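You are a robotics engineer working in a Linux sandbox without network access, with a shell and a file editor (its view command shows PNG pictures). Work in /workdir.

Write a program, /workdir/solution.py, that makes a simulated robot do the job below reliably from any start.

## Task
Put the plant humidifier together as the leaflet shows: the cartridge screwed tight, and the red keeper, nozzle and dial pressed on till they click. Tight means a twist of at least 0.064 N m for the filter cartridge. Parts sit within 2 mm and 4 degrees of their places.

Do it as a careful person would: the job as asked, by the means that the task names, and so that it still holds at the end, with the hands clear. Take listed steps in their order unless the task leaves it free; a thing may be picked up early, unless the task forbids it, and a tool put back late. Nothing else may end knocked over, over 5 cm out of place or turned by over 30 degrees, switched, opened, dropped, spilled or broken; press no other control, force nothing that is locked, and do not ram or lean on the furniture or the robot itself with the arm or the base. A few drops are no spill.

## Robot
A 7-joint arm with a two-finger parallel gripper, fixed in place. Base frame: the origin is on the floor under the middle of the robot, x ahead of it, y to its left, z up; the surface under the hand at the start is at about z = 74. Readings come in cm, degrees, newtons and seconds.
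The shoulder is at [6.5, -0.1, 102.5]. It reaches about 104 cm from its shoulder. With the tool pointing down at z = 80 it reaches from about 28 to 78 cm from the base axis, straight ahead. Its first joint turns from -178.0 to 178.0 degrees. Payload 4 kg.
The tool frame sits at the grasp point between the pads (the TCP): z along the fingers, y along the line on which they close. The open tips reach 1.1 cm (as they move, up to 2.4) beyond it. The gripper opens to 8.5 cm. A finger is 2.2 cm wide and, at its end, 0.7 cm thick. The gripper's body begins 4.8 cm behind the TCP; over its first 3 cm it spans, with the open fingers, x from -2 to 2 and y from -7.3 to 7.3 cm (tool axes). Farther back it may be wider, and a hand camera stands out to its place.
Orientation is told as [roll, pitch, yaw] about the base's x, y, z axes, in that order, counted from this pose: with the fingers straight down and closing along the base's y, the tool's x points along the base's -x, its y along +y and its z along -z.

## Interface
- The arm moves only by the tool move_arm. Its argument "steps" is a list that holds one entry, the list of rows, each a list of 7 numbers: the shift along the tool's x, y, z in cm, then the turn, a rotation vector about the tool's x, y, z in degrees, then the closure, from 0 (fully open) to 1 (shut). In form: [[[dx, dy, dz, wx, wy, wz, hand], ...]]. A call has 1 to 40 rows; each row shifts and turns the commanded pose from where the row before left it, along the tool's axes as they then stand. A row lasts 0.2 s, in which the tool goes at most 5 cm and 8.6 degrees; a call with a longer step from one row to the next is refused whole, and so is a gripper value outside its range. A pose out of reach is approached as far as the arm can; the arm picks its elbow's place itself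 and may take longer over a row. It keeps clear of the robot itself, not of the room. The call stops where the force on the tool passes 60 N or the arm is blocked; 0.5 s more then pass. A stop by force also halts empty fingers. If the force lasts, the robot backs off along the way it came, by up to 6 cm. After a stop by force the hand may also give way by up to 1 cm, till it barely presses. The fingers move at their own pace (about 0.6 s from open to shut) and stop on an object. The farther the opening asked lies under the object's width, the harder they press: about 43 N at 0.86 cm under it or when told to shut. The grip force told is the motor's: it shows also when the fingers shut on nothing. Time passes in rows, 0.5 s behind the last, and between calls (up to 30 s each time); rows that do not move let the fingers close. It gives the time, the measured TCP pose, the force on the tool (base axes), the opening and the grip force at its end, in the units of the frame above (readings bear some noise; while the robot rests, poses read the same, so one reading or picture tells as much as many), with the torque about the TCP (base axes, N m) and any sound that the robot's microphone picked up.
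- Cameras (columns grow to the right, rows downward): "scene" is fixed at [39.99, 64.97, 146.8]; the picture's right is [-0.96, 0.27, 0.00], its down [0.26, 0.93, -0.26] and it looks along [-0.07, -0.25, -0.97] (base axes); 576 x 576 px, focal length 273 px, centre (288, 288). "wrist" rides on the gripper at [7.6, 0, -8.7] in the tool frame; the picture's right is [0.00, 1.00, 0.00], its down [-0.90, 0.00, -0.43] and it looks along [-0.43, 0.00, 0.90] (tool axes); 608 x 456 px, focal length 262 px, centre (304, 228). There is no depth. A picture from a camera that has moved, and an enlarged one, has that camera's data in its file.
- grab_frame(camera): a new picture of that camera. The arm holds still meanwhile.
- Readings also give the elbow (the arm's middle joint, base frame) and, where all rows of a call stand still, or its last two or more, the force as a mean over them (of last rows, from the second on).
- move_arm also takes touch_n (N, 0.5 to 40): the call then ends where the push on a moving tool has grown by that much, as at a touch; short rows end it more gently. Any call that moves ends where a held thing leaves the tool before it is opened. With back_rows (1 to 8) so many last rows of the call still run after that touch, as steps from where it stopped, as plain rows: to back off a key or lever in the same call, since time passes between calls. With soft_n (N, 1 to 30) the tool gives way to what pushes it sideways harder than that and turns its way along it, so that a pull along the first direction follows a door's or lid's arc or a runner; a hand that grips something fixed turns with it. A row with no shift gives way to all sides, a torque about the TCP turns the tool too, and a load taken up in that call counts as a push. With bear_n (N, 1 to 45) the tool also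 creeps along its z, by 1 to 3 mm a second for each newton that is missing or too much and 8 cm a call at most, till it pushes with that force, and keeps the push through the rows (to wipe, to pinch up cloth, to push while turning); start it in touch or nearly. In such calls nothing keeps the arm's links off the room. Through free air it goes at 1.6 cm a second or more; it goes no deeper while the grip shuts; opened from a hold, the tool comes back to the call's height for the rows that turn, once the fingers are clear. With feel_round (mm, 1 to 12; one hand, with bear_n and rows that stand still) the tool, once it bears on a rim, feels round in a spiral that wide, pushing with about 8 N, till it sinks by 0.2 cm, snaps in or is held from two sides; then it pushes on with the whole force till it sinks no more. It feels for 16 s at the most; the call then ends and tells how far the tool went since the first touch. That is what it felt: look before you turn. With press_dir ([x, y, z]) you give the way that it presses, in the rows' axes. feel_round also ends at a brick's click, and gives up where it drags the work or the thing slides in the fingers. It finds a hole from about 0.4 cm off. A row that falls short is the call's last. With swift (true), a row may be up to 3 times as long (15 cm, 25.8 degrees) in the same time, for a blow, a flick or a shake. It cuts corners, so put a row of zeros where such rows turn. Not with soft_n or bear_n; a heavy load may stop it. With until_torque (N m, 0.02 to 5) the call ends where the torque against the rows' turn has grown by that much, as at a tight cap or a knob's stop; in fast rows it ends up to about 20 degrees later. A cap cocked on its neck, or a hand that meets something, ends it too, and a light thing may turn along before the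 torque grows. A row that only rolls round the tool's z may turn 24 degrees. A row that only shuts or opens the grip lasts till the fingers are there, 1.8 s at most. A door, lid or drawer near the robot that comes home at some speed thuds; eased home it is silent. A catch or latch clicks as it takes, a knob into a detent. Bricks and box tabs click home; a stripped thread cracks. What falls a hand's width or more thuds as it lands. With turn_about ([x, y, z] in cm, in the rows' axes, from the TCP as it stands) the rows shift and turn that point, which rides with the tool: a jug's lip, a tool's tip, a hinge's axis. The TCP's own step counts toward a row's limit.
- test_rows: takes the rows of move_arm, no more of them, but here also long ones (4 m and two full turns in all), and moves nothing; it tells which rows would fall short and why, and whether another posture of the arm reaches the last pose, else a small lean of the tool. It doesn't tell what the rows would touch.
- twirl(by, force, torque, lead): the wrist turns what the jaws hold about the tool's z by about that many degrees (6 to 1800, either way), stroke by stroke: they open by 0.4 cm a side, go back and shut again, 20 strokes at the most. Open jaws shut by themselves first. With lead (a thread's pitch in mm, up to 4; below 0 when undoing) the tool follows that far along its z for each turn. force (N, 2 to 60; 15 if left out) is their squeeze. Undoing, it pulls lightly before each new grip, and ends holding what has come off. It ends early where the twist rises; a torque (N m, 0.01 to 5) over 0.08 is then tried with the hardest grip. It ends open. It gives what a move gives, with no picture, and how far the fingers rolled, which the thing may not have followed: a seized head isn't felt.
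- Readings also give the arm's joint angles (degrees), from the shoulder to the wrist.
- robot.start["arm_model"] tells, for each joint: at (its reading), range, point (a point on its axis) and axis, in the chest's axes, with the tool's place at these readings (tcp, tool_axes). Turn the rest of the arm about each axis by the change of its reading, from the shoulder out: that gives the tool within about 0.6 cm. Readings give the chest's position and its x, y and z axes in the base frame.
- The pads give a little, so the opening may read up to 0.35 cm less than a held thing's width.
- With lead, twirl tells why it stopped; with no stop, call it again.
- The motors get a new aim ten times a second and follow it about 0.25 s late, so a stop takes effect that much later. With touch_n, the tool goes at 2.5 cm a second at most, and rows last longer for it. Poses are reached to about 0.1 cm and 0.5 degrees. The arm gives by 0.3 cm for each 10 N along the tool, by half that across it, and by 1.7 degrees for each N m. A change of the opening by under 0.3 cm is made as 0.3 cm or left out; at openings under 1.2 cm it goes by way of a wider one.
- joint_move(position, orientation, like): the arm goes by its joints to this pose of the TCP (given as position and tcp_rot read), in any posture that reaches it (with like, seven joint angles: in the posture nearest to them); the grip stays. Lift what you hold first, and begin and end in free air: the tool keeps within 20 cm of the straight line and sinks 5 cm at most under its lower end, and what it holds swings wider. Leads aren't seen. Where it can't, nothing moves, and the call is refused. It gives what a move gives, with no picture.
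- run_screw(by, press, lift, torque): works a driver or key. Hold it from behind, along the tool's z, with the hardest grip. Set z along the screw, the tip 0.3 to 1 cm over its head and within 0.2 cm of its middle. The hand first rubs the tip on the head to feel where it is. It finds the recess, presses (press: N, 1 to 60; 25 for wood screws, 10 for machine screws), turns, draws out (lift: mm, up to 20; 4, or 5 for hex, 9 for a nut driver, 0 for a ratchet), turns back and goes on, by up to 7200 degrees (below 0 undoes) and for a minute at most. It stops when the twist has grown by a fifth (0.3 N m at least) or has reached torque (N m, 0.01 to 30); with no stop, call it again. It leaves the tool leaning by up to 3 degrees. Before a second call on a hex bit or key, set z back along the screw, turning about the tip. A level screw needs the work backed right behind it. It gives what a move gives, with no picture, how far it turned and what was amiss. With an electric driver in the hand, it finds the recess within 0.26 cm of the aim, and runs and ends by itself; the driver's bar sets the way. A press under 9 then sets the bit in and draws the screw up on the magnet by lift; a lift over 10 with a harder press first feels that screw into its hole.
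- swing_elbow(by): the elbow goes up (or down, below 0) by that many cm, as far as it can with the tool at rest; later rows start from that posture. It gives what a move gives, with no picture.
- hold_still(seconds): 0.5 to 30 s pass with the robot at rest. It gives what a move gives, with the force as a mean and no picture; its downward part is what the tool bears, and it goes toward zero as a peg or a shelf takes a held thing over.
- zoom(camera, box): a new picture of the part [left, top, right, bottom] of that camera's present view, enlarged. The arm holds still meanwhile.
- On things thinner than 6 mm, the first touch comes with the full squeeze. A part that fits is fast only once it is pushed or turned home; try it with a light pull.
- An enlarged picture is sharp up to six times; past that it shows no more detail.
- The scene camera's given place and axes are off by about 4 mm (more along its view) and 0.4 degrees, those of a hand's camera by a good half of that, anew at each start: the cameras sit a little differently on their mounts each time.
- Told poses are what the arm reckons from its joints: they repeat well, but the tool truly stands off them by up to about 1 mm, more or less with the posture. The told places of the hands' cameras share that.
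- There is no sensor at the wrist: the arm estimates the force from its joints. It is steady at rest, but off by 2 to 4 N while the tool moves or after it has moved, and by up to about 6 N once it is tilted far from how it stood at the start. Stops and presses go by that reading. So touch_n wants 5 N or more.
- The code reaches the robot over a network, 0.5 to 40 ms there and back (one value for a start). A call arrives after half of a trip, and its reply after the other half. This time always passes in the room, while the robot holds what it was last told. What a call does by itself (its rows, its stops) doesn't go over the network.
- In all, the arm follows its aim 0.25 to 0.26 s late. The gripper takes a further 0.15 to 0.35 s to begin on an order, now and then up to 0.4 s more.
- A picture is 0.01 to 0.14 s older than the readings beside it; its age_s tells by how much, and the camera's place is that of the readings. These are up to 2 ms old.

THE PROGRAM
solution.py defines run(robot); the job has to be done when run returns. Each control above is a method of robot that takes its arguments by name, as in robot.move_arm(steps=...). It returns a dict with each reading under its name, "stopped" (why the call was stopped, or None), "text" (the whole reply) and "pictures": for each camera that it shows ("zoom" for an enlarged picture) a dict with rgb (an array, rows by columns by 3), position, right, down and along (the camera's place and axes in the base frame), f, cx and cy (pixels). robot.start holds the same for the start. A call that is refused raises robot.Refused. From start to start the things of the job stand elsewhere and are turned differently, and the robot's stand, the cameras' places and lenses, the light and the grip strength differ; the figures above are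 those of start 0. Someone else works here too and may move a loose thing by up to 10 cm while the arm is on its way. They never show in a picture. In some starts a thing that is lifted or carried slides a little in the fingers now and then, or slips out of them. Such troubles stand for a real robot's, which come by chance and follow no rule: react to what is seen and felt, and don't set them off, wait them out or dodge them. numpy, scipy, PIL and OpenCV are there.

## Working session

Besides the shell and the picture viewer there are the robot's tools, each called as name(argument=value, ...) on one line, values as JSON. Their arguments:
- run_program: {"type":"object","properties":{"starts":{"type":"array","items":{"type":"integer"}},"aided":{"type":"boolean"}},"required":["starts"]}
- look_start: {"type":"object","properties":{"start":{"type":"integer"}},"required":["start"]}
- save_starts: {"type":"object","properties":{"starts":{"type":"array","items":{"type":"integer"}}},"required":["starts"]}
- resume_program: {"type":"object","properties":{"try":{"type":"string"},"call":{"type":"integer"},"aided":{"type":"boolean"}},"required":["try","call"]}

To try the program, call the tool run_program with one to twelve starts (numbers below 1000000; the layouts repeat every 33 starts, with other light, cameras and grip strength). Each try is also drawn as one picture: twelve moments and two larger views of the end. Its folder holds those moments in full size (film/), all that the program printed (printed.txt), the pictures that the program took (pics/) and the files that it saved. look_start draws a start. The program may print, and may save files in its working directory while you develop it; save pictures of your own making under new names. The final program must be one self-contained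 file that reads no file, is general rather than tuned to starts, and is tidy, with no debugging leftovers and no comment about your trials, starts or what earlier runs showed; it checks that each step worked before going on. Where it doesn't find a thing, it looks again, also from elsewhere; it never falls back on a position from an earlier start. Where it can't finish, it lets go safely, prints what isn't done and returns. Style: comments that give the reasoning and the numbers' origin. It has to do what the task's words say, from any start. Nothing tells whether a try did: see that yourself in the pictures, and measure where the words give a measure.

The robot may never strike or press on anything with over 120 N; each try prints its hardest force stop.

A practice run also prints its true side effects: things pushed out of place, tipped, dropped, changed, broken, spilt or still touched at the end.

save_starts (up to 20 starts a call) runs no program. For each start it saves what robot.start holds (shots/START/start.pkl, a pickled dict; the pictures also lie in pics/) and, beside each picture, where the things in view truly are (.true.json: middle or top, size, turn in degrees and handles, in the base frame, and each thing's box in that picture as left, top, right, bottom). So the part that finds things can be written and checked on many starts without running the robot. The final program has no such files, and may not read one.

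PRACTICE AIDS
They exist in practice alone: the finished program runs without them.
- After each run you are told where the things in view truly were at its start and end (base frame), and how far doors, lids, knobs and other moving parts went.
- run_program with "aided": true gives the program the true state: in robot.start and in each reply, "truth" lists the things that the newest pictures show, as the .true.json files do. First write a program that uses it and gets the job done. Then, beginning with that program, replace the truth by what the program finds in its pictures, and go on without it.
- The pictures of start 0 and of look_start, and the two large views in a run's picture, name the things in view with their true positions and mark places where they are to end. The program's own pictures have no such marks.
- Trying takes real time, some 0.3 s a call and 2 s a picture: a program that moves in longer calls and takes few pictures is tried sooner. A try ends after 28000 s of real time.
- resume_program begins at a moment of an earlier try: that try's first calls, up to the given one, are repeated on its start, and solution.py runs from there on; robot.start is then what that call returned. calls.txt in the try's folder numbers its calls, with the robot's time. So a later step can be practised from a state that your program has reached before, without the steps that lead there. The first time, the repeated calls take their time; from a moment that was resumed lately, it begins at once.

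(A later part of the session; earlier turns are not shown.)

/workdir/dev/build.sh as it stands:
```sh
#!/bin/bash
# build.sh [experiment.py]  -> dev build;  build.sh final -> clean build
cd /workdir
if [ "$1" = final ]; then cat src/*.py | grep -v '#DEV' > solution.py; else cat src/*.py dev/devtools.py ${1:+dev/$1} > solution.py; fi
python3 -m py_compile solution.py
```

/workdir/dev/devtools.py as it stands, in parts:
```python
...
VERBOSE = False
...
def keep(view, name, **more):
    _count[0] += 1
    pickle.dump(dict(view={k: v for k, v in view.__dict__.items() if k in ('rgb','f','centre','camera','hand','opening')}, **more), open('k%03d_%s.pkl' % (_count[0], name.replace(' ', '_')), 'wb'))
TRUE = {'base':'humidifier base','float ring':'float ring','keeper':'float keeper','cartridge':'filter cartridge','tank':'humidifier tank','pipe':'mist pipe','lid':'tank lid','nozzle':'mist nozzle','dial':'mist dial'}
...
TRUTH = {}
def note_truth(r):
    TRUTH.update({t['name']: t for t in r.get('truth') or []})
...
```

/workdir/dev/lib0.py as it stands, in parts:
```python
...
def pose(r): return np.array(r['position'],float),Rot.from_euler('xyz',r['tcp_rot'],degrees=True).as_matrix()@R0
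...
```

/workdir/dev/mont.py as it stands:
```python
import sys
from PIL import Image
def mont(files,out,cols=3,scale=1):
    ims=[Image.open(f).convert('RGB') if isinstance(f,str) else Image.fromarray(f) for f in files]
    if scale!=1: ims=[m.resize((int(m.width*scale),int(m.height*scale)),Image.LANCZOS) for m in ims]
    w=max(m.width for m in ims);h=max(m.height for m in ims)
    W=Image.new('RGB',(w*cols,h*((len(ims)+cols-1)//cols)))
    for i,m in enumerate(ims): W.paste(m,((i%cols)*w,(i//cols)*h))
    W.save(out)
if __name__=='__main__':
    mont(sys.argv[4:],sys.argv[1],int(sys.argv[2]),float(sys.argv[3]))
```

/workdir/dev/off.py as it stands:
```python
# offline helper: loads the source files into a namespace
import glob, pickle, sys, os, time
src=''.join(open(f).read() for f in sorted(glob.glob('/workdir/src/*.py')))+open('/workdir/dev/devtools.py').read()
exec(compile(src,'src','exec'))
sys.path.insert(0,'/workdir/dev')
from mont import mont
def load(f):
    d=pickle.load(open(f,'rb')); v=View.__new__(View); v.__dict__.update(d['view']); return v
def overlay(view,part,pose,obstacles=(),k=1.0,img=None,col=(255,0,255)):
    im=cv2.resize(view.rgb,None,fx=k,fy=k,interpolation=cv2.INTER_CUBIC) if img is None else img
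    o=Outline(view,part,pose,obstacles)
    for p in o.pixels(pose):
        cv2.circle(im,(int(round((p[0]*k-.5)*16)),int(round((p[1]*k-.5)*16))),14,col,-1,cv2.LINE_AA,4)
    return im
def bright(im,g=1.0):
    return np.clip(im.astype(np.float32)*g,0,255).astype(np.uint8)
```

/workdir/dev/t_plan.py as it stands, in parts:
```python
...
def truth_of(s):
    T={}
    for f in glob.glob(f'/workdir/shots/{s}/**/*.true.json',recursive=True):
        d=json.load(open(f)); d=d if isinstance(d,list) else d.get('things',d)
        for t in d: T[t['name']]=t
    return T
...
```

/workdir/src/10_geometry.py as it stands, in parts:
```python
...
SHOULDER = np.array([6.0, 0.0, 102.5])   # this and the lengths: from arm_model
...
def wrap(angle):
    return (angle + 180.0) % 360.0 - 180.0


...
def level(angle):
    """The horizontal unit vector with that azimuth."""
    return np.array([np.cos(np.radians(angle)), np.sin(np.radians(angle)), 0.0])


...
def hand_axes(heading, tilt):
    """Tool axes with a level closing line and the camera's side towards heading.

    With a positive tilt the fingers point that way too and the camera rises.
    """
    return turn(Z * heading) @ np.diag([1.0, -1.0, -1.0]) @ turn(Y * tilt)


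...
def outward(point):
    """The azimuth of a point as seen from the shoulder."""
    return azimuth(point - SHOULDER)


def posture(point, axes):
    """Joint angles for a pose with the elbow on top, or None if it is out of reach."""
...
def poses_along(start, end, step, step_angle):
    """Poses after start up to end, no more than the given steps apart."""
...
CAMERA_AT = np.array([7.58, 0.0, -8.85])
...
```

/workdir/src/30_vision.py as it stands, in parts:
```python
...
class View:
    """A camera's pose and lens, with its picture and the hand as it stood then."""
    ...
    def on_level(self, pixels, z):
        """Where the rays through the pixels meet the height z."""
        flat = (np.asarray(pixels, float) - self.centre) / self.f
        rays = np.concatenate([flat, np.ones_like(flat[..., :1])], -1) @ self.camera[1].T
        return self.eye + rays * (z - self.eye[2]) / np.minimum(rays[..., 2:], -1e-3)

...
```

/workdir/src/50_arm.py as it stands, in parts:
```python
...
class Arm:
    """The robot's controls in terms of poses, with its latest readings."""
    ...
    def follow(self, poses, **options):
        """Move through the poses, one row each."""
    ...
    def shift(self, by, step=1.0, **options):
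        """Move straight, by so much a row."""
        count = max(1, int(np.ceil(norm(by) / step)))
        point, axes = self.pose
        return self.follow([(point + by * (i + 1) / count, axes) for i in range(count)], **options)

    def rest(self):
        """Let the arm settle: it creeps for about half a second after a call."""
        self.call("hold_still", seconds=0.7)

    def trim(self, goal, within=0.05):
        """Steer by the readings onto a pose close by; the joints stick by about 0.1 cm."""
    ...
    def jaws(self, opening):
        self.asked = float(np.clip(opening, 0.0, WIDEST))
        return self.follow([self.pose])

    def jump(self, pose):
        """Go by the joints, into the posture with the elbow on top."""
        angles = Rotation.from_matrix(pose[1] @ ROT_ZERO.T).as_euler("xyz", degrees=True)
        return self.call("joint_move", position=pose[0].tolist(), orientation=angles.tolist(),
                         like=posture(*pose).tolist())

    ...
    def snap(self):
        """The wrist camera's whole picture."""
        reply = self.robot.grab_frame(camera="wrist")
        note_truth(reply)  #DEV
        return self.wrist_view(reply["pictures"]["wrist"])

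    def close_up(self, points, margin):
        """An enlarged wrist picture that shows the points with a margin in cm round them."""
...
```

```bash
cd /workdir && cat > dev/e7.py <<'E'
def run(robot):
    global VERBOSE
    robot.start.setdefault('pictures', {}); robot.start['pictures']['wrist'] = dict(f=261.7, cx=304., cy=228.)
    arm = Arm(robot); arm.asked = 2.4
    home = arm.pose; bias = arm.force
    def state(tag):
        arm.close_up(arm.pose[0] - 3 * Z, 4)
        n, p = TRUTH[TRUE['nozzle']], TRUTH[TRUE['pipe']]
        print(tag, 'moved', arm.pose[0] - home[0], 'F', arm.force - bias, 'noz-pipe', np.array(n['centre'][:2]) - p['centre'][:2], n['foot_top_z'], n['tilt'], p['foot_top_z'], p['tilt'], 't', arm.reply['t'])
    state('start')
    for off, opt in (((0, 0), dict(bear_n=5)), ((.15, 0), dict(bear_n=5)), ((0, -.15), dict(bear_n=5)), ((-.25, 0), dict(bear_n=8, feel_round=3)), ((0, .25), dict(bear_n=8, feel_round=4)), ((0, 0), dict(bear_n=16))):
        arm.trim((home[0] + [*off, 0], home[1]))
        state(('above', off))
        arm.follow([arm.pose] * (1 if 'feel_round' in opt else 12), **opt); arm.rest()
        state(opt)
        arm.shift(Z * (home[0][2] - arm.pose[0][2] + .5), .3); arm.rest()
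E
dev/build.sh e7.py
```

```text
(no output)
```

resume_program(try="010_start0", call=249, aided=true)

```text
start 0: the program ran to its end; ended at 535 s after 61 calls; force stops 0; side effects: hu nozzle is still touched; picture: runs/012_start0/film.png
truly, at the start (base frame, cm): humidifier base middle [35.5, 51.0, 77.0], turned -48.0 degrees; float ring middle [21.0, 43.7, 74.7], turned -84.0 degrees; humidifier tank middle [28.3, 64.7, 79.0], turned 41.0 degrees; mist pipe middle [64.3, 35.1, 81.5], turned 152.0 degrees; tank lid middle [45.0, 34.4, 75.4], turned 16.0 degrees; float keeper middle [21.9, 57.1, 74.7], turned 119.0 degrees; filter cartridge middle [40.3, 23.3, 75.3], turned 123.0 degrees; mist nozzle middle [53.3, 47.1, 75.3], turned -151.0 degrees; mist dial middle [69.9, 48.2, 74.9], turned -4.0 degrees; heat sink middle [6.4, 65.5, 75.5], turned 135.0 degrees; thumb knob middle [18.9, 69.5, 75.3], turned 135.0 degrees; heat sink middle [12.0, 71.1, 75.5], turned 135.0 degrees; light module middle [-1.8, 64.9, 74.9], turned 135.0 degrees; lamp shade middle [17.3, 76.7, 76.2], turned 135.0 degrees; thumb knob middle [24.2, 74.8, 75.3], turned 135.0 degrees
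truly, at the end (base frame, cm): humidifier base middle [35.5, 50.9, 77.0], turned -49.0 degrees; humidifier tank middle [37.3, 52.5, 83.4], turned 46.0 degrees; mist pipe middle [37.3, 52.5, 85.0], turned 177.0 degrees; tank lid middle [37.3, 52.5, 89.1], turned 51.0 degrees; mist nozzle middle [37.4, 52.5, 93.4], turned -136.0 degrees; mist dial middle [69.9, 48.2, 74.9], turned -4.0 degrees; humidifier leaflet middle [58.5, 72.1, 87.3], turned -43.0 degrees; thumb knob middle [18.9, 69.5, 75.3], turned 135.0 degrees; thumb knob middle [24.2, 74.8, 75.3], turned 135.0 degrees; lamp shade middle [17.3, 76.7, 76.2], turned 135.0 degrees; heat sink middle [12.0, 71.1, 75.5], turned 135.0 degrees; lamp shade middle [22.6, 82.0, 76.2], turned 135.0 degrees; heat sink middle [6.4, 65.5, 75.5], turned 135.0 degrees
start moved [0. 0. 0.] F [0. 0. 0.] noz-pipe [0. 0.] [92.6, 95.4] 2 [77.4, 92.4] 0 t 441.1
('above', (0, 0)) moved [0. 0. 0.] F [0. 0. 0.] noz-pipe [0. 0.] [92.6, 95.4] 2 [77.4, 92.4] 0 t 441.1
{'bear_n': 5} moved [-0.02  0.04 -0.47] F [-0.3 -0.4  4.1] noz-pipe [0. 0.] [92.2, 95.0] 1 [77.4, 92.4] 0 t 445.4
('above', (0.15, 0)) moved [0.12 0.02 0.03] F [ 0.4 -0.6 -0.3] noz-pipe [0.1 0. ] [92.6, 95.4] 2 [77.4, 92.4] 0 t 450.1
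{'bear_n': 5} moved [ 0.08  0.01 -0.55] F [-0.1 -0.8  3.9] noz-pipe [0.1 0. ] [92.1, 94.9] 2 [77.4, 92.4] 0 t 454.3
('above', (0, -0.15)) moved [ 0.03 -0.15 -0.03] F [ 0.   0.2 -1.3] noz-pipe [ 0.  -0.2] [92.6, 95.4] 2 [77.4, 92.4] 0 t 458.9
{'bear_n': 5} moved [ 0.01 -0.13 -0.53] F [-0.1  0.   3.3] noz-pipe [0. 0.] [92.1, 94.9] 1 [77.4, 92.4] 0 t 463.2
('above', (-0.25, 0)) moved [-0.28  0.01  0.02] F [ 0.1 -0.7 -0.6] noz-pipe [-0.3  0. ] [92.7, 95.4] 1 [77.4, 92.4] 0 t 467.8
   < 485.2 [37.36, 52.75, 94.89] [-0.2, -1.0, -121.8] F [0.85, -0.32, 7.87] M [0.08, -0.1, -0.08] w 3.36 37.6 ['the tool went since the first touch: [0.15, 0.12, -0.09]']
{'bear_n': 8, 'feel_round': 3} moved [-0.03  0.16 -0.59] F [-1.1 -2.1  7.7] noz-pipe [0.1 0.1] [92.1, 94.8] 1 [77.4, 92.4] 1 t 486.4
('above', (0, 0.25)) moved [-0.03  0.29 -0.02] F [ 0.4 -1.3 -0.3] noz-pipe [0.1 0.3] [92.6, 95.4] 1 [77.4, 92.4] 0 t 498.9
   < 516.4 [37.37, 52.85, 94.86] [-0.2, -1.6, -120.6] F [-0.26, -0.6, 8.08] M [0.16, -0.06, -0.12] w 3.36 37.3 ['the tool went since the first touch: [-0.04, 0.05, -0.07]']
{'bear_n': 8, 'feel_round': 4} moved [-0.02  0.26 -0.62] F [-0.1 -3.2  8. ] noz-pipe [0.  0.2] [92.0, 94.8] 1 [77.4, 92.4] 1 t 517.6
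('above', (0, 0)) moved [-0.04  0.    0.  ] F [-0.3 -1.1 -0.6] noz-pipe [0. 0.] [92.6, 95.4] 2 [77.4, 92.4] 0 t 528.2
{'bear_n': 16} moved [ 0.    0.12 -0.77] F [-0.3 -3.4 15.3] noz-pipe [0. 0.] [91.9, 94.7] 1 [77.4, 92.4] 1 t 532.4
```

```bash
cd /workdir && cat > dev/e7.py <<'E'
def run(robot):
    global VERBOSE
    robot.start.setdefault('pictures', {}); robot.start['pictures']['wrist'] = dict(f=261.7, cx=304., cy=228.)
    arm = Arm(robot); arm.asked = 2.4
    home = arm.pose; bias = arm.force
    def state(tag):
        arm.close_up(arm.pose[0] - 3 * Z, 4)
        n, p = TRUTH[TRUE['nozzle']], TRUTH[TRUE['pipe']]
        print(tag, 'moved', arm.pose[0] - home[0], 'F', arm.force - bias, 'noz-pipe', np.array(n['centre'][:2]) - p['centre'][:2], n['foot_top_z'], n['tilt'], p['foot_top_z'], p['tilt'], 't', arm.reply['t'])
    for n in (3, 6, 10, 14, 18, 22, 26, 30, 35):
        arm.follow([arm.pose] * 8, bear_n=n); arm.rest()
        state(n)
        if 'snap' in arm.heard: break
    arm.follow([arm.pose] * 8, bear_n=1); arm.rest(); state('unload')
    arm.jaws(4.2); arm.rest(); state('open')
    arm.shift(4 * Z); state('up')
E
dev/build.sh e7.py; ls runs/012_start0/pics | head -30
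```

```text
290_zoom.json
290_zoom.png
291_zoom.json
291_zoom.png
294_zoom.json
294_zoom.png
299_zoom.json
299_zoom.png
302_zoom.json
302_zoom.png
308_zoom.json
308_zoom.png
311_zoom.json
311_zoom.png
316_zoom.json
316_zoom.png
320_zoom.json
320_zoom.png
333_zoom.json
333_zoom.png
337_zoom.json
337_zoom.png
348_zoom.json
348_zoom.png
351_zoom.json
351_zoom.png
```

resume_program(try="010_start0", call=249, aided=true)

```text
start 0: the program ran to its end; ended at 469 s after 26 calls; force stops 0; side effects: none; picture: runs/013_start0/film.png
truly, at the start (base frame, cm): humidifier base middle [35.5, 51.0, 77.0], turned -48.0 degrees; float ring middle [21.0, 43.7, 74.7], turned -84.0 degrees; humidifier tank middle [28.3, 64.7, 79.0], turned 41.0 degrees; mist pipe middle [64.3, 35.1, 81.5], turned 152.0 degrees; tank lid middle [45.0, 34.4, 75.4], turned 16.0 degrees; float keeper middle [21.9, 57.1, 74.7], turned 119.0 degrees; filter cartridge middle [40.3, 23.3, 75.3], turned 123.0 degrees; mist nozzle middle [53.3, 47.1, 75.3], turned -151.0 degrees; mist dial middle [69.9, 48.2, 74.9], turned -4.0 degrees; heat sink middle [6.4, 65.5, 75.5], turned 135.0 degrees; thumb knob middle [18.9, 69.5, 75.3], turned 135.0 degrees; heat sink middle [12.0, 71.1, 75.5], turned 135.0 degrees; light module middle [-1.8, 64.9, 74.9], turned 135.0 degrees; lamp shade middle [17.3, 76.7, 76.2], turned 135.0 degrees; thumb knob middle [24.2, 74.8, 75.3], turned 135.0 degrees
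truly, at the end (base frame, cm): humidifier base middle [35.5, 50.9, 77.0], turned -49.0 degrees; humidifier tank middle [37.4, 52.5, 83.4], turned 28.0 degrees; mist pipe middle [37.3, 52.5, 84.9], turned 176.0 degrees; tank lid middle [37.4, 52.5, 89.1], turned 33.0 degrees; mist nozzle middle [37.3, 52.5, 92.8], turned -135.0 degrees; mist dial middle [69.9, 48.2, 74.9], turned -4.0 degrees; humidifier leaflet middle [58.5, 72.1, 87.3], turned -43.0 degrees; thumb knob middle [18.9, 69.5, 75.3], turned 135.0 degrees; thumb knob middle [24.2, 74.8, 75.3], turned 135.0 degrees; lamp shade middle [17.3, 76.7, 76.2], turned 135.0 degrees; heat sink middle [12.0, 71.1, 75.5], turned 135.0 degrees; lamp shade middle [22.6, 82.0, 76.2], turned 135.0 degrees; heat sink middle [6.4, 65.5, 75.5], turned 135.0 degrees
3 moved [-0.01 -0.03 -0.39] F [ 0.3 -0.6  2. ] noz-pipe [0. 0.] [92.2, 95.0] 2 [77.4, 92.4] 0 t 444.5
6 moved [ 0.01  0.01 -0.5 ] F [ 0.3 -0.9  5.1] noz-pipe [0. 0.] [92.1, 94.9] 1 [77.4, 92.4] 0 t 448.0
10 moved [-0.02  0.05 -0.58] F [ 0.3 -1.2  8.8] noz-pipe [0. 0.] [92.1, 94.9] 1 [77.4, 92.4] 0 t 451.4
14 moved [ 0.01  0.03 -0.74] F [ 0.2 -0.5 12.4] noz-pipe [0. 0.] [91.9, 94.7] 1 [77.4, 92.4] 0 t 454.8
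18 moved [ 0.05  0.09 -0.8 ] F [-0.5 -1.7 17.3] noz-pipe [0.1 0.1] [91.9, 94.6] 1 [77.4, 92.4] 0 t 458.2
   < 460.4 [37.45, 52.69, 94.18] [-0.2, -0.7, -120.9] F [-0.14, -0.6, 19.21] M [-0.03, 0.05, 0.01] w 3.36 37.4 ['heard: snap']
22 moved [ 0.06  0.09 -1.3 ] F [-1.1 -2.2 21.6] noz-pipe [0.1 0. ] [91.5, 94.2] 1 [77.4, 92.4] 0 t 461.7
unload moved [ 0.01  0.01 -1.29] F [ 0.5  0.4 -0.3] noz-pipe [0.1 0. ] [91.5, 94.2] 0 [77.4, 92.4] 0 t 465.1
open moved [ 0.01  0.   -1.29] F [ 0.5  0.5 -0.1] noz-pipe [0. 0.] [91.5, 94.2] 0 [77.4, 92.4] 0 t 467.5
up moved [-0.01 -0.02  2.8 ] F [ 0.4 -0.7 -2.1] noz-pipe [0. 0.] [91.5, 94.2] 0 [77.4, 92.4] 0 t 468.9
```

```bash
cd /workdir
cat > dev/e8.py <<'E'
def run(robot):
    arm = Arm(robot); note_truth(robot.start)
    sc = View(robot.start['pictures']['scene']); az = outward(sc.on_level(sc.centre, 74))
    for i, d in enumerate((44, 22, 0, -22, -44)):
        axes = hand_axes(az + d, 35); pose = SHOULDER * [1, 1, 0] + 52 * level(az + d) + Z * 114 - axes @ CAMERA_AT, axes
        if i == 0: arm.jump(pose)
        else: arm.follow(poses_along(arm.pose, pose, 4, 7))
        arm.rest(); keep(arm.snap(), 'survey', d=d)
    pickle.dump(TRUTH, open('truth.pkl', 'wb'))
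E
dev/build.sh e8.py
```

```text
(no output)
```

run_program(starts=[0,1,2,3,5,6,7,8,9,11], aided=true)

```text
start 0: the program crashed; ended at 0 s after 1 calls; force stops 0; side effects: none; picture: runs/014_start0/film.png
truly, at the start (base frame, cm): humidifier base middle [35.5, 51.0, 77.0], turned -48.0 degrees; float ring middle [21.0, 43.7, 74.7], turned -84.0 degrees; humidifier tank middle [28.3, 64.7, 79.0], turned 41.0 degrees; mist pipe middle [64.3, 35.1, 81.5], turned 152.0 degrees; tank lid middle [45.0, 34.4, 75.4], turned 16.0 degrees; float keeper middle [21.9, 57.1, 74.7], turned 119.0 degrees; filter cartridge middle [40.3, 23.3, 75.3], turned 123.0 degrees; mist nozzle middle [53.3, 47.1, 75.3], turned -151.0 degrees; mist dial middle [69.9, 48.2, 74.9], turned -4.0 degrees; heat sink middle [6.4, 65.5, 75.5], turned 135.0 degrees; thumb knob middle [18.9, 69.5, 75.3], turned 135.0 degrees; heat sink middle [12.0, 71.1, 75.5], turned 135.0 degrees; light module middle [-1.8, 64.9, 74.9], turned 135.0 degrees; lamp shade middle [17.3, 76.7, 76.2], turned 135.0 degrees; thumb knob middle [24.2, 74.8, 75.3], turned 135.0 degrees
truly, at the end (base frame, cm): humidifier base middle [35.5, 51.0, 77.0], turned -48.0 degrees; float ring middle [21.0, 43.7, 74.7], turned -84.0 degrees; humidifier tank middle [28.3, 64.7, 79.0], turned 41.0 degrees; mist pipe middle [64.3, 35.1, 81.5], turned 152.0 degrees; tank lid middle [45.0, 34.4, 75.4], turned 16.0 degrees; float keeper middle [21.9, 57.1, 74.7], turned 119.0 degrees; filter cartridge middle [40.3, 23.3, 75.3], turned 123.0 degrees; mist nozzle middle [53.3, 47.1, 75.3], turned -151.0 degrees; mist dial middle [69.9, 48.2, 74.9], turned -4.0 degrees; heat sink middle [6.4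, 65.5, 75.5], turned 135.0 degrees; thumb knob middle [18.9, 69.5, 75.3], turned 135.0 degrees; heat sink middle [12.0, 71.1, 75.5], turned 135.0 degrees; light module middle [-1.8, 64.9, 74.9], turned 135.0 degrees; lamp shade middle [17.3, 76.7, 76.2], turned 135.0 degrees; thumb knob middle [24.2, 74.8, 75.3], turned 135.0 degrees
Traceback (most recent call last):
  File "solution.py", line 835, in run
    if i == 0: arm.jump(pose)
               ~~~~~~~~^^^^^^
  File "solution.py", line 625, in jump
    return self.call("joint_move", position=pose[0].tolist(), orientation=angles.tolist(),
           ~~~~~~~~~^^^^^^^^^^^^^^^^^^^^^^^^^^^^^^^^^^^^^^^^^^^^^^^^^^^^^^^^^^^^^^^^^^^^^^
  File "solution.py", line 573, in call
    return self.note(getattr(self.robot, control)(**arguments))
                     ~~~~~~~~~~~~~~~~~~~~~~~~~~~~^^^^^^^^^^^^^
Refused: it found no way there; nothing moved

start 1: the program ran to its end; ended at 19 s after 15 calls; force stops 0; side effects: none; picture: runs/014_start1/film.png
truly, at the start (base frame, cm): humidifier base middle [54.2, 38.2, 77.0], turned 134.0 degrees; float ring middle [37.1, 37.4, 74.7], turned 131.0 degrees; humidifier tank middle [41.9, 45.9, 79.0], turned 146.0 degrees; mist pipe middle [75.5, 35.0, 81.5], turned 138.0 degrees; tank lid middle [59.0, 18.2, 75.4], turned -127.0 degrees; float keeper middle [43.3, 58.5, 74.7], turned 51.0 degrees; filter cartridge middle [35.2, 27.2, 75.3], turned -109.0 degrees; mist nozzle middle [62.4, 32.3, 75.3], turned 160.0 degrees; mist dial middle [51.4, 23.4, 74.9], turned 137.0 degrees; heat sink middle [13.5, 58.5, 75.5], turned 135.0 degrees; thumb knob middle [26.0, 62.4, 75.3], turned 135.0 degrees; heat sink middle [19.0, 64.0, 75.5], turned 135.0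 degrees; light module middle [5.2, 57.8, 74.9], turned 135.0 degrees; thumb knob middle [31.3, 67.7, 75.3], turned 135.0 degrees; lamp shade middle [24.3, 69.6, 76.2], turned 135.0 degrees
truly, at the end (base frame, cm): humidifier base middle [54.2, 38.2, 77.0], turned 134.0 degrees; float ring middle [37.1, 37.4, 74.7], turned 131.0 degrees; humidifier tank middle [41.9, 45.9, 79.0], turned 146.0 degrees; mist pipe middle [75.5, 35.0, 81.5], turned 138.0 degrees; tank lid middle [59.0, 18.2, 75.4], turned -127.0 degrees; float keeper middle [43.3, 58.5, 74.7], turned 51.0 degrees; filter cartridge middle [35.2, 27.2, 75.3], turned -109.0 degrees; mist nozzle middle [62.4, 32.3, 75.3], turned 160.0 degrees; mist dial middle [51.4, 23.4, 74.9], turned 137.0 degrees; white name label middle [75.0, 7.8, 78.7], turned -45.0 degrees; purple corm cup middle [79.8, 0.1, 77.6], turned -125.0 degrees; white corm cup middle [85.6, -5.7, 77.6], turned 135.0 degrees; purple name label middle [79.2, 12.0, 78.7], turned -45.0 degrees; label holder middle [77.1, 9.9, 75.5], turned -45.0 degrees

start 2: the program ran to its end; ended at 21 s after 15 calls; force stops 0; side effects: none; picture: runs/014_start2/film.png
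truly, at the start (base frame, cm): humidifier base middle [43.1, 50.1, 77.0], turned -45.0 degrees; float ring middle [38.9, 36.6, 74.7], turned -81.0 degrees; humidifier tank middle [36.2, 63.3, 79.0], turned -128.0 degrees; mist pipe middle [63.4, 41.1, 81.5], turned 116.0 degrees; tank lid middle [46.9, 30.2, 75.4], turned -131.0 degrees; float keeper middle [39.3, 24.2, 74.7], turned -5.0 degrees; filter cartridge middle [33.7, 42.6, 75.3], turned -49.0 degrees; mist nozzle middle [27.2, 56.6, 75.3], turned -104.0 degrees; mist dial middle [17.9, 41.1, 74.9], turned -93.0 degrees; white name label middle [67.9, 14.8, 78.7], turned -45.0 degrees; purple name label middle [72.1, 19.1, 78.7], turned -45.0 degrees; label holder middle [70.0, 17.0, 75.5], turned -45.0 degrees; purple corm cup middle [72.7, 7.2, 77.6], turned -125.0 degrees; white corm cup middle [79.1, 13.6, 77.6], turned 175.0 degrees
truly, at the end (base frame, cm): humidifier base middle [43.1, 50.1, 77.0], turned -45.0 degrees; float ring middle [38.9, 36.6, 74.7], turned -81.0 degrees; humidifier tank middle [36.2, 63.3, 79.0], turned -128.0 degrees; mist pipe middle [63.4, 41.1, 81.5], turned 116.0 degrees; tank lid middle [46.9, 30.2, 75.4], turned -131.0 degrees; filter cartridge middle [33.7, 42.6, 75.3], turned -49.0 degrees; mist nozzle middle [27.2, 56.6, 75.3], turned -104.0 degrees; mist dial middle [17.9, 41.1, 74.9], turned -93.0 degrees; white name label middle [67.9, 14.8, 78.7], turned -45.0 degrees; purple corm cup middle [72.7, 7.2, 77.6], turned -125.0 degrees; white corm cup middle [78.5, 1.4, 77.6], turned 135.0 degrees; purple name label middle [72.1, 19.1, 78.7], turned -45.0 degrees; label holder middle [70.0, 17.0, 75.5], turned -45.0 degrees; white corm cup middle [79.1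, 13.6, 77.6], turned 175.0 degrees; purple corm cup middle [84.9, 7.8, 77.6], turned -85.0 degrees; purple corm cup middle [85.4, 19.9, 77.6], turned -45.0 degrees

start 3: the program crashed; ended at 0 s after 1 calls; force stops 0; side effects: none; picture: runs/014_start3/film.png
truly, at the start (base frame, cm): humidifier base middle [27.7, 38.6, 77.0], turned -134.0 degrees; float ring middle [57.3, 38.7, 74.7], turned 49.0 degrees; humidifier tank middle [42.6, 42.5, 79.0], turned -136.0 degrees; mist pipe middle [62.2, 18.3, 81.5], turned 133.0 degrees; tank lid middle [55.0, 26.4, 75.4], turned -129.0 degrees; float keeper middle [34.6, 23.2, 74.7], turned -121.0 degrees; filter cartridge middle [39.4, 26.6, 75.3], turned 133.0 degrees; mist nozzle middle [65.9, 32.6, 75.3], turned 42.0 degrees; mist dial middle [43.7, 19.1, 74.9], turned -69.0 degrees; heat sink middle [10.0, 54.9, 75.5], turned 135.0 degrees; light module middle [1.7, 54.3, 74.9], turned 135.0 degrees; heat sink middle [15.5, 60.5, 75.5], turned 135.0 degrees; thumb knob middle [22.4, 58.9, 75.3], turned 135.0 degrees
truly, at the end (base frame, cm): humidifier base middle [27.7, 38.6, 77.0], turned -134.0 degrees; float ring middle [57.3, 38.7, 74.7], turned 49.0 degrees; humidifier tank middle [42.6, 42.5, 79.0], turned -136.0 degrees; mist pipe middle [62.2, 18.3, 81.5], turned 133.0 degrees; tank lid middle [55.0, 26.4, 75.4], turned -129.0 degrees; float keeper middle [34.6, 23.2, 74.7], turned -121.0 degrees; filter cartridge middle [39.4, 26.6, 75.3], turned 133.0 degrees; mist nozzle middle [65.9, 32.6, 75.3], turned 42.0 degrees; mist dial middle [43.7, 19.1, 74.9], turned -69.0 degrees; heat sink middle [10.0, 54.9, 75.5], turned 135.0 degrees; light module middle [1.7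, 54.3, 74.9], turned 135.0 degrees; heat sink middle [15.5, 60.5, 75.5], turned 135.0 degrees; thumb knob middle [22.4, 58.9, 75.3], turned 135.0 degrees
Traceback (most recent call last):
  File "solution.py", line 835, in run
    if i == 0: arm.jump(pose)
               ~~~~~~~~^^^^^^
  File "solution.py", line 625, in jump
    return self.call("joint_move", position=pose[0].tolist(), orientation=angles.tolist(),
           ~~~~~~~~~^^^^^^^^^^^^^^^^^^^^^^^^^^^^^^^^^^^^^^^^^^^^^^^^^^^^^^^^^^^^^^^^^^^^^^
  File "solution.py", line 573, in call
    return self.note(getattr(self.robot, control)(**arguments))
                     ~~~~~~~~~~~~~~~~~~~~~~~~~~~~^^^^^^^^^^^^^
Refused: it found no way there; nothing moved

start 5: the program ran to its end; ended at 21 s after 15 calls; force stops 0; side effects: none; picture: runs/014_start5/film.png
truly, at the start (base frame, cm): humidifier base middle [52.4, 40.1, 77.0], turned -38.0 degrees; float ring middle [55.9, 15.6, 74.7], turned -54.0 degrees; humidifier tank middle [39.9, 58.1, 79.0], turned 28.0 degrees; mist pipe middle [69.9, 38.6, 81.5], turned 165.0 degrees; tank lid middle [62.1, 29.2, 75.4], turned 133.0 degrees; float keeper middle [37.5, 34.5, 74.7], turned -150.0 degrees; filter cartridge middle [42.9, 28.6, 75.3], turned -168.0 degrees; mist nozzle middle [53.7, 23.9, 75.3], turned -70.0 degrees; mist dial middle [28.9, 52.3, 74.9], turned 93.0 degrees; white name label middle [78.5, 11.3, 78.7], turned -45.0 degrees
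truly, at the end (base frame, cm): humidifier base middle [52.4, 40.1, 77.0], turned -38.0 degrees; float ring middle [55.9, 15.6, 74.7], turned -54.0 degrees; humidifier tank middle [39.9, 58.1, 79.0], turned 28.0 degrees; mist pipe middle [69.9, 38.6, 81.5], turned 165.0 degrees; tank lid middle [62.1, 29.2, 75.4], turned 133.0 degrees; filter cartridge middle [42.9, 28.6, 75.3], turned -168.0 degrees; mist nozzle middle [53.7, 23.9, 75.3], turned -70.0 degrees; mist dial middle [28.9, 52.3, 74.9], turned 93.0 degrees; white name label middle [78.5, 11.3, 78.7], turned -45.0 degrees; purple corm cup middle [83.3, 3.7, 77.6], turned -125.0 degrees; white corm cup middle [89.1, -2.1, 77.6], turned 135.0 degrees

start 6: the program ran to its end; ended at 20 s after 15 calls; force stops 0; side effects: none; picture: runs/014_start6/film.png
truly, at the start (base frame, cm): humidifier base middle [42.8, 45.4, 77.0], turned -35.0 degrees; float ring middle [29.3, 47.6, 74.7], turned -72.0 degrees; humidifier tank middle [33.3, 60.5, 79.0], turned -60.0 degrees; mist pipe middle [62.0, 39.5, 81.5], turned 134.0 degrees; tank lid middle [52.5, 34.4, 75.4], turned 135.0 degrees; float keeper middle [43.3, 30.1, 74.7], turned 36.0 degrees; filter cartridge middle [16.7, 59.1, 75.3], turned 68.0 degrees; mist nozzle middle [47.9, 24.5, 75.3], turned 6.0 degrees; mist dial middle [33.6, 29.6, 74.9], turned 27.0 degrees
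truly, at the end (base frame, cm): humidifier base middle [42.8, 45.4, 77.0], turned -35.0 degrees; float ring middle [29.3, 47.6, 74.7], turned -72.0 degrees; humidifier tank middle [33.3, 60.5, 79.0], turned -60.0 degrees; mist pipe middle [62.0, 39.5, 81.5], turned 134.0 degrees; tank lid middle [52.5, 34.4, 75.4], turned 135.0 degrees; filter cartridge middle [16.7, 59.1, 75.3], turned 68.0 degrees; mist nozzle middle [47.9, 24.5, 75.3], turned 6.0 degrees; mist dial middle [33.6, 29.6, 74.9], turned 27.0 degrees; white name label middle [67.9, 14.8, 78.7], turned -45.0 degrees; purple corm cup middle [72.7, 7.2, 77.6], turned -125.0 degrees; white corm cup middle [78.5, 1.4, 77.6], turned 135.0 degrees; purple name label middle [72.1, 19.1, 78.7], turned -45.0 degrees; label holder middle [70.0, 17.0, 75.5], turned -45.0 degrees; white corm cup middle [79.1, 13.6, 77.6], turned 175.0 degrees; purple corm cup middle [84.9, 7.8, 77.6], turned -85.0 degrees

start 7: the program ran to its end; ended at 18 s after 15 calls; force stops 0; side effects: none; picture: runs/014_start7/film.png
truly, at the start (base frame, cm): humidifier base middle [44.0, 39.4, 77.0], turned -46.0 degrees; float ring middle [31.4, 29.5, 74.7], turned 160.0 degrees; humidifier tank middle [29.2, 53.5, 79.0], turned 84.0 degrees; mist pipe middle [67.6, 38.9, 81.5], turned 110.0 degrees; tank lid middle [57.6, 28.3, 75.4], turned 120.0 degrees; float keeper middle [58.0, 44.1, 74.7], turned -7.0 degrees; filter cartridge middle [39.8, 47.8, 75.3], turned -51.0 degrees; mist nozzle middle [74.6, 44.1, 75.3], turned -25.0 degrees; mist dial middle [46.2, 25.2, 74.9], turned 173.0 degrees; heat sink middle [10.0, 62.0, 75.5], turned 135.0 degrees; light module middle [1.7, 61.4, 74.9],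 turned 135.0 degrees; heat sink middle [15.5, 67.5, 75.5], turned 135.0 degrees; thumb knob middle [22.4, 66.0, 75.3], turned 135.0 degrees; lamp shade middle [20.8, 73.1, 76.2], turned 135.0 degrees; thumb knob middle [27.7, 71.3, 75.3], turned 135.0 degrees
truly, at the end (base frame, cm): humidifier base middle [44.0, 39.4, 77.0], turned -46.0 degrees; float ring middle [31.4, 29.5, 74.7], turned 160.0 degrees; humidifier tank middle [29.2, 53.5, 79.0], turned 84.0 degrees; mist pipe middle [67.6, 38.9, 81.5], turned 110.0 degrees; tank lid middle [57.6, 28.3, 75.4], turned 120.0 degrees; float keeper middle [58.0, 44.1, 74.7], turned -7.0 degrees; filter cartridge middle [39.8, 47.8, 75.3], turned -51.0 degrees; mist nozzle middle [74.6, 44.1, 75.3], turned -25.0 degrees; mist dial middle [46.2, 25.2, 74.9], turned 173.0 degrees; white name label middle [71.4, 11.3, 78.7], turned -45.0 degrees; purple corm cup middle [76.2, 3.7, 77.6], turned -125.0 degrees; purple name label middle [75.7, 15.6, 78.7], turned -45.0 degrees; label holder middle [73.5, 13.4, 75.5], turned -45.0 degrees; white corm cup middle [82.0, -2.1, 77.6], turned 135.0 degrees; white corm cup middle [82.6, 10.0, 77.6], turned 175.0 degrees; purple corm cup middle [88.4, 4.2, 77.6], turned -85.0 degrees

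start 8: the program ran to its end; ended at 20 s after 15 calls; force stops 0; side effects: none; picture: runs/014_start8/film.png
truly, at the start (base frame, cm): humidifier base middle [52.1, 38.2, 77.0], turned -18.0 degrees; float ring middle [30.6, 48.4, 74.7], turned -111.0 degrees; humidifier tank middle [40.5, 60.4, 79.0], turned -129.0 degrees; mist pipe middle [69.4, 27.1, 81.5], turned 134.0 degrees; tank lid middle [59.8, 20.3, 75.4], turned 151.0 degrees; float keeper middle [45.2, 14.4, 74.7], turned 145.0 degrees; filter cartridge middle [17.0, 51.3, 75.3], turned 152.0 degrees; mist nozzle middle [30.5, 36.9, 75.3], turned 120.0 degrees; mist dial middle [40.0, 30.4, 74.9], turned 60.0 degrees; white name label middle [75.0, 7.8, 78.7], turned -45.0 degrees; purple name label middle [79.2, 12.0, 78.7], turned -45.0 degrees; label holder middle [77.1, 9.9, 75.5], turned -45.0 degrees; purple corm cup middle [79.8, 0.1, 77.6], turned -125.0 degrees
truly, at the end (base frame, cm): humidifier base middle [52.1, 38.2, 77.0], turned -18.0 degrees; float ring middle [30.6, 48.4, 74.7], turned -111.0 degrees; humidifier tank middle [40.5, 60.4, 79.0], turned -129.0 degrees; mist pipe middle [69.4, 27.1, 81.5], turned 134.0 degrees; tank lid middle [59.8, 20.3, 75.4], turned 151.0 degrees; filter cartridge middle [17.0, 51.3, 75.3], turned 152.0 degrees; mist nozzle middle [30.5, 36.9, 75.3], turned 120.0 degrees; mist dial middle [40.0, 30.4, 74.9], turned 60.0 degrees; white name label middle [75.0, 7.8, 78.7], turned -45.0 degrees; purple corm cup middle [79.8, 0.1, 77.6], turned -125.0 degrees; purple name label middle [79.2, 12.0, 78.7], turned -45.0 degrees; label holder middle [77.1, 9.9, 75.5], turned -45.0 degrees; white corm cup middle [85.6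, -5.7, 77.6], turned 135.0 degrees; white corm cup middle [86.1, 6.5, 77.6], turned 175.0 degrees; purple corm cup middle [91.9, 0.7, 77.6], turned -85.0 degrees

start 9: the program ran to its end; ended at 21 s after 15 calls; force stops 0; side effects: none; picture: runs/014_start9/film.png
truly, at the start (base frame, cm): humidifier base middle [42.6, 46.4, 77.0], turned 144.0 degrees; float ring middle [25.2, 48.9, 74.7], turned -151.0 degrees; humidifier tank middle [32.4, 64.0, 79.0], turned 31.0 degrees; mist pipe middle [69.1, 40.4, 81.5], turned 142.0 degrees; tank lid middle [52.2, 34.3, 75.4], turned 133.0 degrees; float keeper middle [13.7, 60.3, 74.7], turned -103.0 degrees; filter cartridge middle [33.7, 30.1, 75.3], turned -24.0 degrees; mist nozzle middle [40.5, 24.4, 75.3], turned 133.0 degrees; mist dial middle [49.1, 22.2, 74.9], turned 71.0 degrees; white name label middle [67.9, 14.8, 78.7], turned -45.0 degrees; purple corm cup middle [72.7, 7.2, 77.6], turned -125.0 degrees; purple name label middle [72.1, 19.1, 78.7], turned -45.0 degrees; label holder middle [70.0, 17.0, 75.5], turned -45.0 degrees; white corm cup middle [78.5, 1.4, 77.6], turned 135.0 degrees; white corm cup middle [79.1, 13.6, 77.6], turned 175.0 degrees; purple corm cup middle [84.9, 7.8, 77.6], turned -85.0 degrees
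truly, at the end (base frame, cm): humidifier base middle [42.6, 46.4, 77.0], turned 144.0 degrees; float ring middle [25.2, 48.9, 74.7], turned -151.0 degrees; humidifier tank middle [32.4, 64.0, 79.0], turned 31.0 degrees; mist pipe middle [69.1, 40.4, 81.5], turned 142.0 degrees; tank lid middle [52.2, 34.3, 75.4], turned 133.0 degrees; float keeper middle [13.7, 60.3, 74.7], turned -103.0 degrees; filter cartridge middle [33.7, 30.1, 75.3], turned -24.0 degrees; mist nozzle middle [40.5, 24.4, 75.3], turned 133.0 degrees; mist dial middle [49.1, 22.2, 74.9], turned 71.0 degrees; white name label middle [67.9, 14.8, 78.7], turned -45.0 degrees; purple corm cup middle [72.7, 7.2, 77.6], turned -125.0 degrees; purple name label middle [72.1, 19.1, 78.7], turned -45.0 degrees; white corm cup middle [78.5, 1.4, 77.6], turned 135.0 degrees; label holder middle [70.0, 17.0, 75.5], turned -45.0 degrees; white corm cup middle [79.1, 13.6, 77.6], turned 175.0 degrees; purple corm cup middle [84.9, 7.8, 77.6], turned -85.0 degrees

start 11: the program ran to its end; ended at 20 s after 15 calls; force stops 0; side effects: none; picture: runs/014_start11/film.png
truly, at the start (base frame, cm): humidifier base middle [55.2, 46.7, 77.0], turned -34.0 degrees; float ring middle [42.5, 29.3, 74.7], turned 74.0 degrees; humidifier tank middle [36.0, 59.1, 79.0], turned 58.0 degrees; mist pipe middle [67.5, 36.3, 81.5], turned 168.0 degrees; tank lid middle [59.7, 28.7, 75.4], turned -128.0 degrees; float keeper middle [48.8, 33.0, 74.7], turned 21.0 degrees; filter cartridge middle [44.0, 36.4, 75.3], turned -46.0 degrees; mist nozzle middle [69.8, 45.2, 75.3], turned -149.0 degrees; mist dial middle [35.1, 34.0, 74.9], turned -2.0 degrees
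truly, at the end (base frame, cm): humidifier base middle [55.2, 46.7, 77.0], turned -34.0 degrees; float ring middle [42.5, 29.3, 74.7], turned 74.0 degrees; humidifier tank middle [36.0, 59.1, 79.0], turned 58.0 degrees; mist pipe middle [67.5, 36.3, 81.5], turned 168.0 degrees; tank lid middle [59.7, 28.7, 75.4], turned -128.0 degrees; float keeper middle [48.8, 33.0, 74.7], turned 21.0 degrees; filter cartridge middle [44.0, 36.4, 75.3], turned -46.0 degrees; mist nozzle middle [69.8, 45.2, 75.3], turned -149.0 degrees; mist dial middle [35.1, 34.0, 74.9], turned -2.0 degrees; white name label middle [75.0, 14.8, 78.7], turned -45.0 degrees; purple corm cup middle [79.8, 7.2, 77.6], turned -125.0 degrees; purple name label middle [79.2, 19.1, 78.7], turned -45.0 degrees; label holder middle [77.1, 17.0, 75.5], turned -45.0 degrees; white corm cup middle [85.6, 1.4, 77.6], turned 135.0 degrees; white corm cup middle [86.1, 13.6, 77.6], turned 175.0 degrees; purple corm cup middle [91.9, 7.8, 77.6], turned -85.0 degrees
```

```bash
cd /workdir && cat > dev/t_s.py <<'E'
exec(open('/workdir/dev/off.py').read())
from t_plan import truth_of
for s in range(20):
    st=pickle.load(open(f'shots/{s}/start.pkl','rb'))
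    class R: start=st
    a=Arm(R); sc=View(st['pictures']['scene']); az=outward(sc.on_level(sc.centre,74))
    T=truth_of(s); ps=[np.array(T[n]['centre']) for n in TRUE.values() if n in T]
    azs=[wrap(outward(p)-az) for p in ps]
    print(s,a.pose[0],np.array(st['joint angles']).round(),None if posture(*a.pose) is None else posture(*a.pose).round(), 'az %.0f'%az,'kit %.0f..%.0f'%(min(azs),max(azs)))
E
python3 dev/t_s.py
```

```text
0 [ 14.77  43.57 100.96] [ 77.  20.  -1.  88.   0.  71. 101.] [ 79.  20.   0.  88.  -0.  71. 101.] az 58 kit -27..16
1 [ 26.87  37.29 102.34] [ 60.  18.  -0.  90.   0.  73. 119.] [ 61.  18.   0.  90.  -0.  73. 119.] az 25 kit -6..33
2 [ 47.66  26.11 101.02] [ 22.  28. -16.  78.   8.  75. 142.] [ 32.  27.   0.  78.  -0.  75. 148.] az 43 kit -7..31
3 [  6.38  37.1  108.97] [88.  8. -1. 90.  0. 82. 91.] [89.  8.  0. 90. -0. 82. 91.] az 67 kit -49..-6
4 [ 27.61  36.76 101.97] [ 59.  18.  -1.  90.   0.  72. 120.] [ 60.  18.   0.  90.  -0.  72. 120.] az 60 kit -41..-6
5 [ 43.41  17.75 103.88] [ -3.  19. -39.  89.  12.  76. 142.] [ 25.  15.   0.  90.  -0.  75. 155.] az 27 kit -9..40
6 [ 32.84  32.19 104.99] [ 48.  16.  -2.  87.   1.  77. 129.] [ 50.  16.   0.  87.  -0.  77. 130.] az 36 kit -6..44
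7 [ 12.15  44.34 105.76] [79. 19. -4. 81.  1. 80. 97.] [82. 19.  0. 81. -0. 80. 98.] az 45 kit -16..22
8 [ 45.96   2.67 105.13] [-45.  45. -96.  89.  45.  95. 131.] None az 35 kit -15..43
9 [ 54.24   2.63 100.3 ] [-27.  35. -53.  80.  28.  79. 154.] None az 46 kit -19..37
10 [ 29.86  34.96 100.18] [ 53.  18.  -4.  93.   1.  69. 123.] [ 56.  18.   0.  93.  -0.  69. 124.] az 44 kit -18..19
11 [ 32.07  33.01 102.17] [ 50.  17.  -2.  91.   1.  72. 128.] [ 52.  17.   0.  91.  -0.  72. 129.] az 48 kit -19..16
12 [ 43.97  13.47 105.96] [-23.  24. -63.  88.  21.  82. 139.] None az 36 kit -20..33
13 [ 46.74  -4.99 109.38] [-54.  34. -84.  81.  34.  94. 154.] None az 11 kit 3..48
14 [ 14.99  43.47 101.7 ] [ 75.  20.  -4.  87.   2.  73. 100.] [ 78.  20.   0.  87.  -0.  73. 102.] az 57 kit -22..19
15 [ 41.92  18.82 106.45] [  2.  16. -34.  87.   9.  80. 143.] [ 28.  13.   0.  88.  -0.  79. 152.] az 19 kit -40..23
16 [ 28.77  35.85 108.41] [ 59.  15.   2.  81.  -1.  83. 123.] [ 58.  16.   0.  81.  -0.  83. 122.] az 45 kit -12..24
17 [ 28.1   36.37 109.82] [ 60.  15.   3.  79.  -1.  86. 122.] [ 59.  16.   0.  79.  -0.  86. 121.] az 39 kit -27..25
18 [ 10.97  44.6  107.11] [89. 19.  8. 79. -2. 82. 99.] [84. 19.  0. 79. -0. 82. 96.] az 58 kit -35..8
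19 [14.22 39.71 99.14] [ 76.  16.  -2.  98.   1.  66. 101.] [ 78.  16.   0.  98.  -0.  66. 102.] az 62 kit -30..5
```

```bash
cd /workdir && cat > dev/t_s.py <<'E'
exec(open('/workdir/dev/off.py').read())
ims=[]
for s in (2,5,6,7,8,9):
    fs=sorted(glob.glob(f'runs/014_start{s}/k*survey.pkl'))
    ims.append(load(fs[1 if s in(5,6,8) else 2]).rgb)
mont(ims,'v/a.png',3,1)
E
python3 dev/t_s.py
```

```text
(no output)
```

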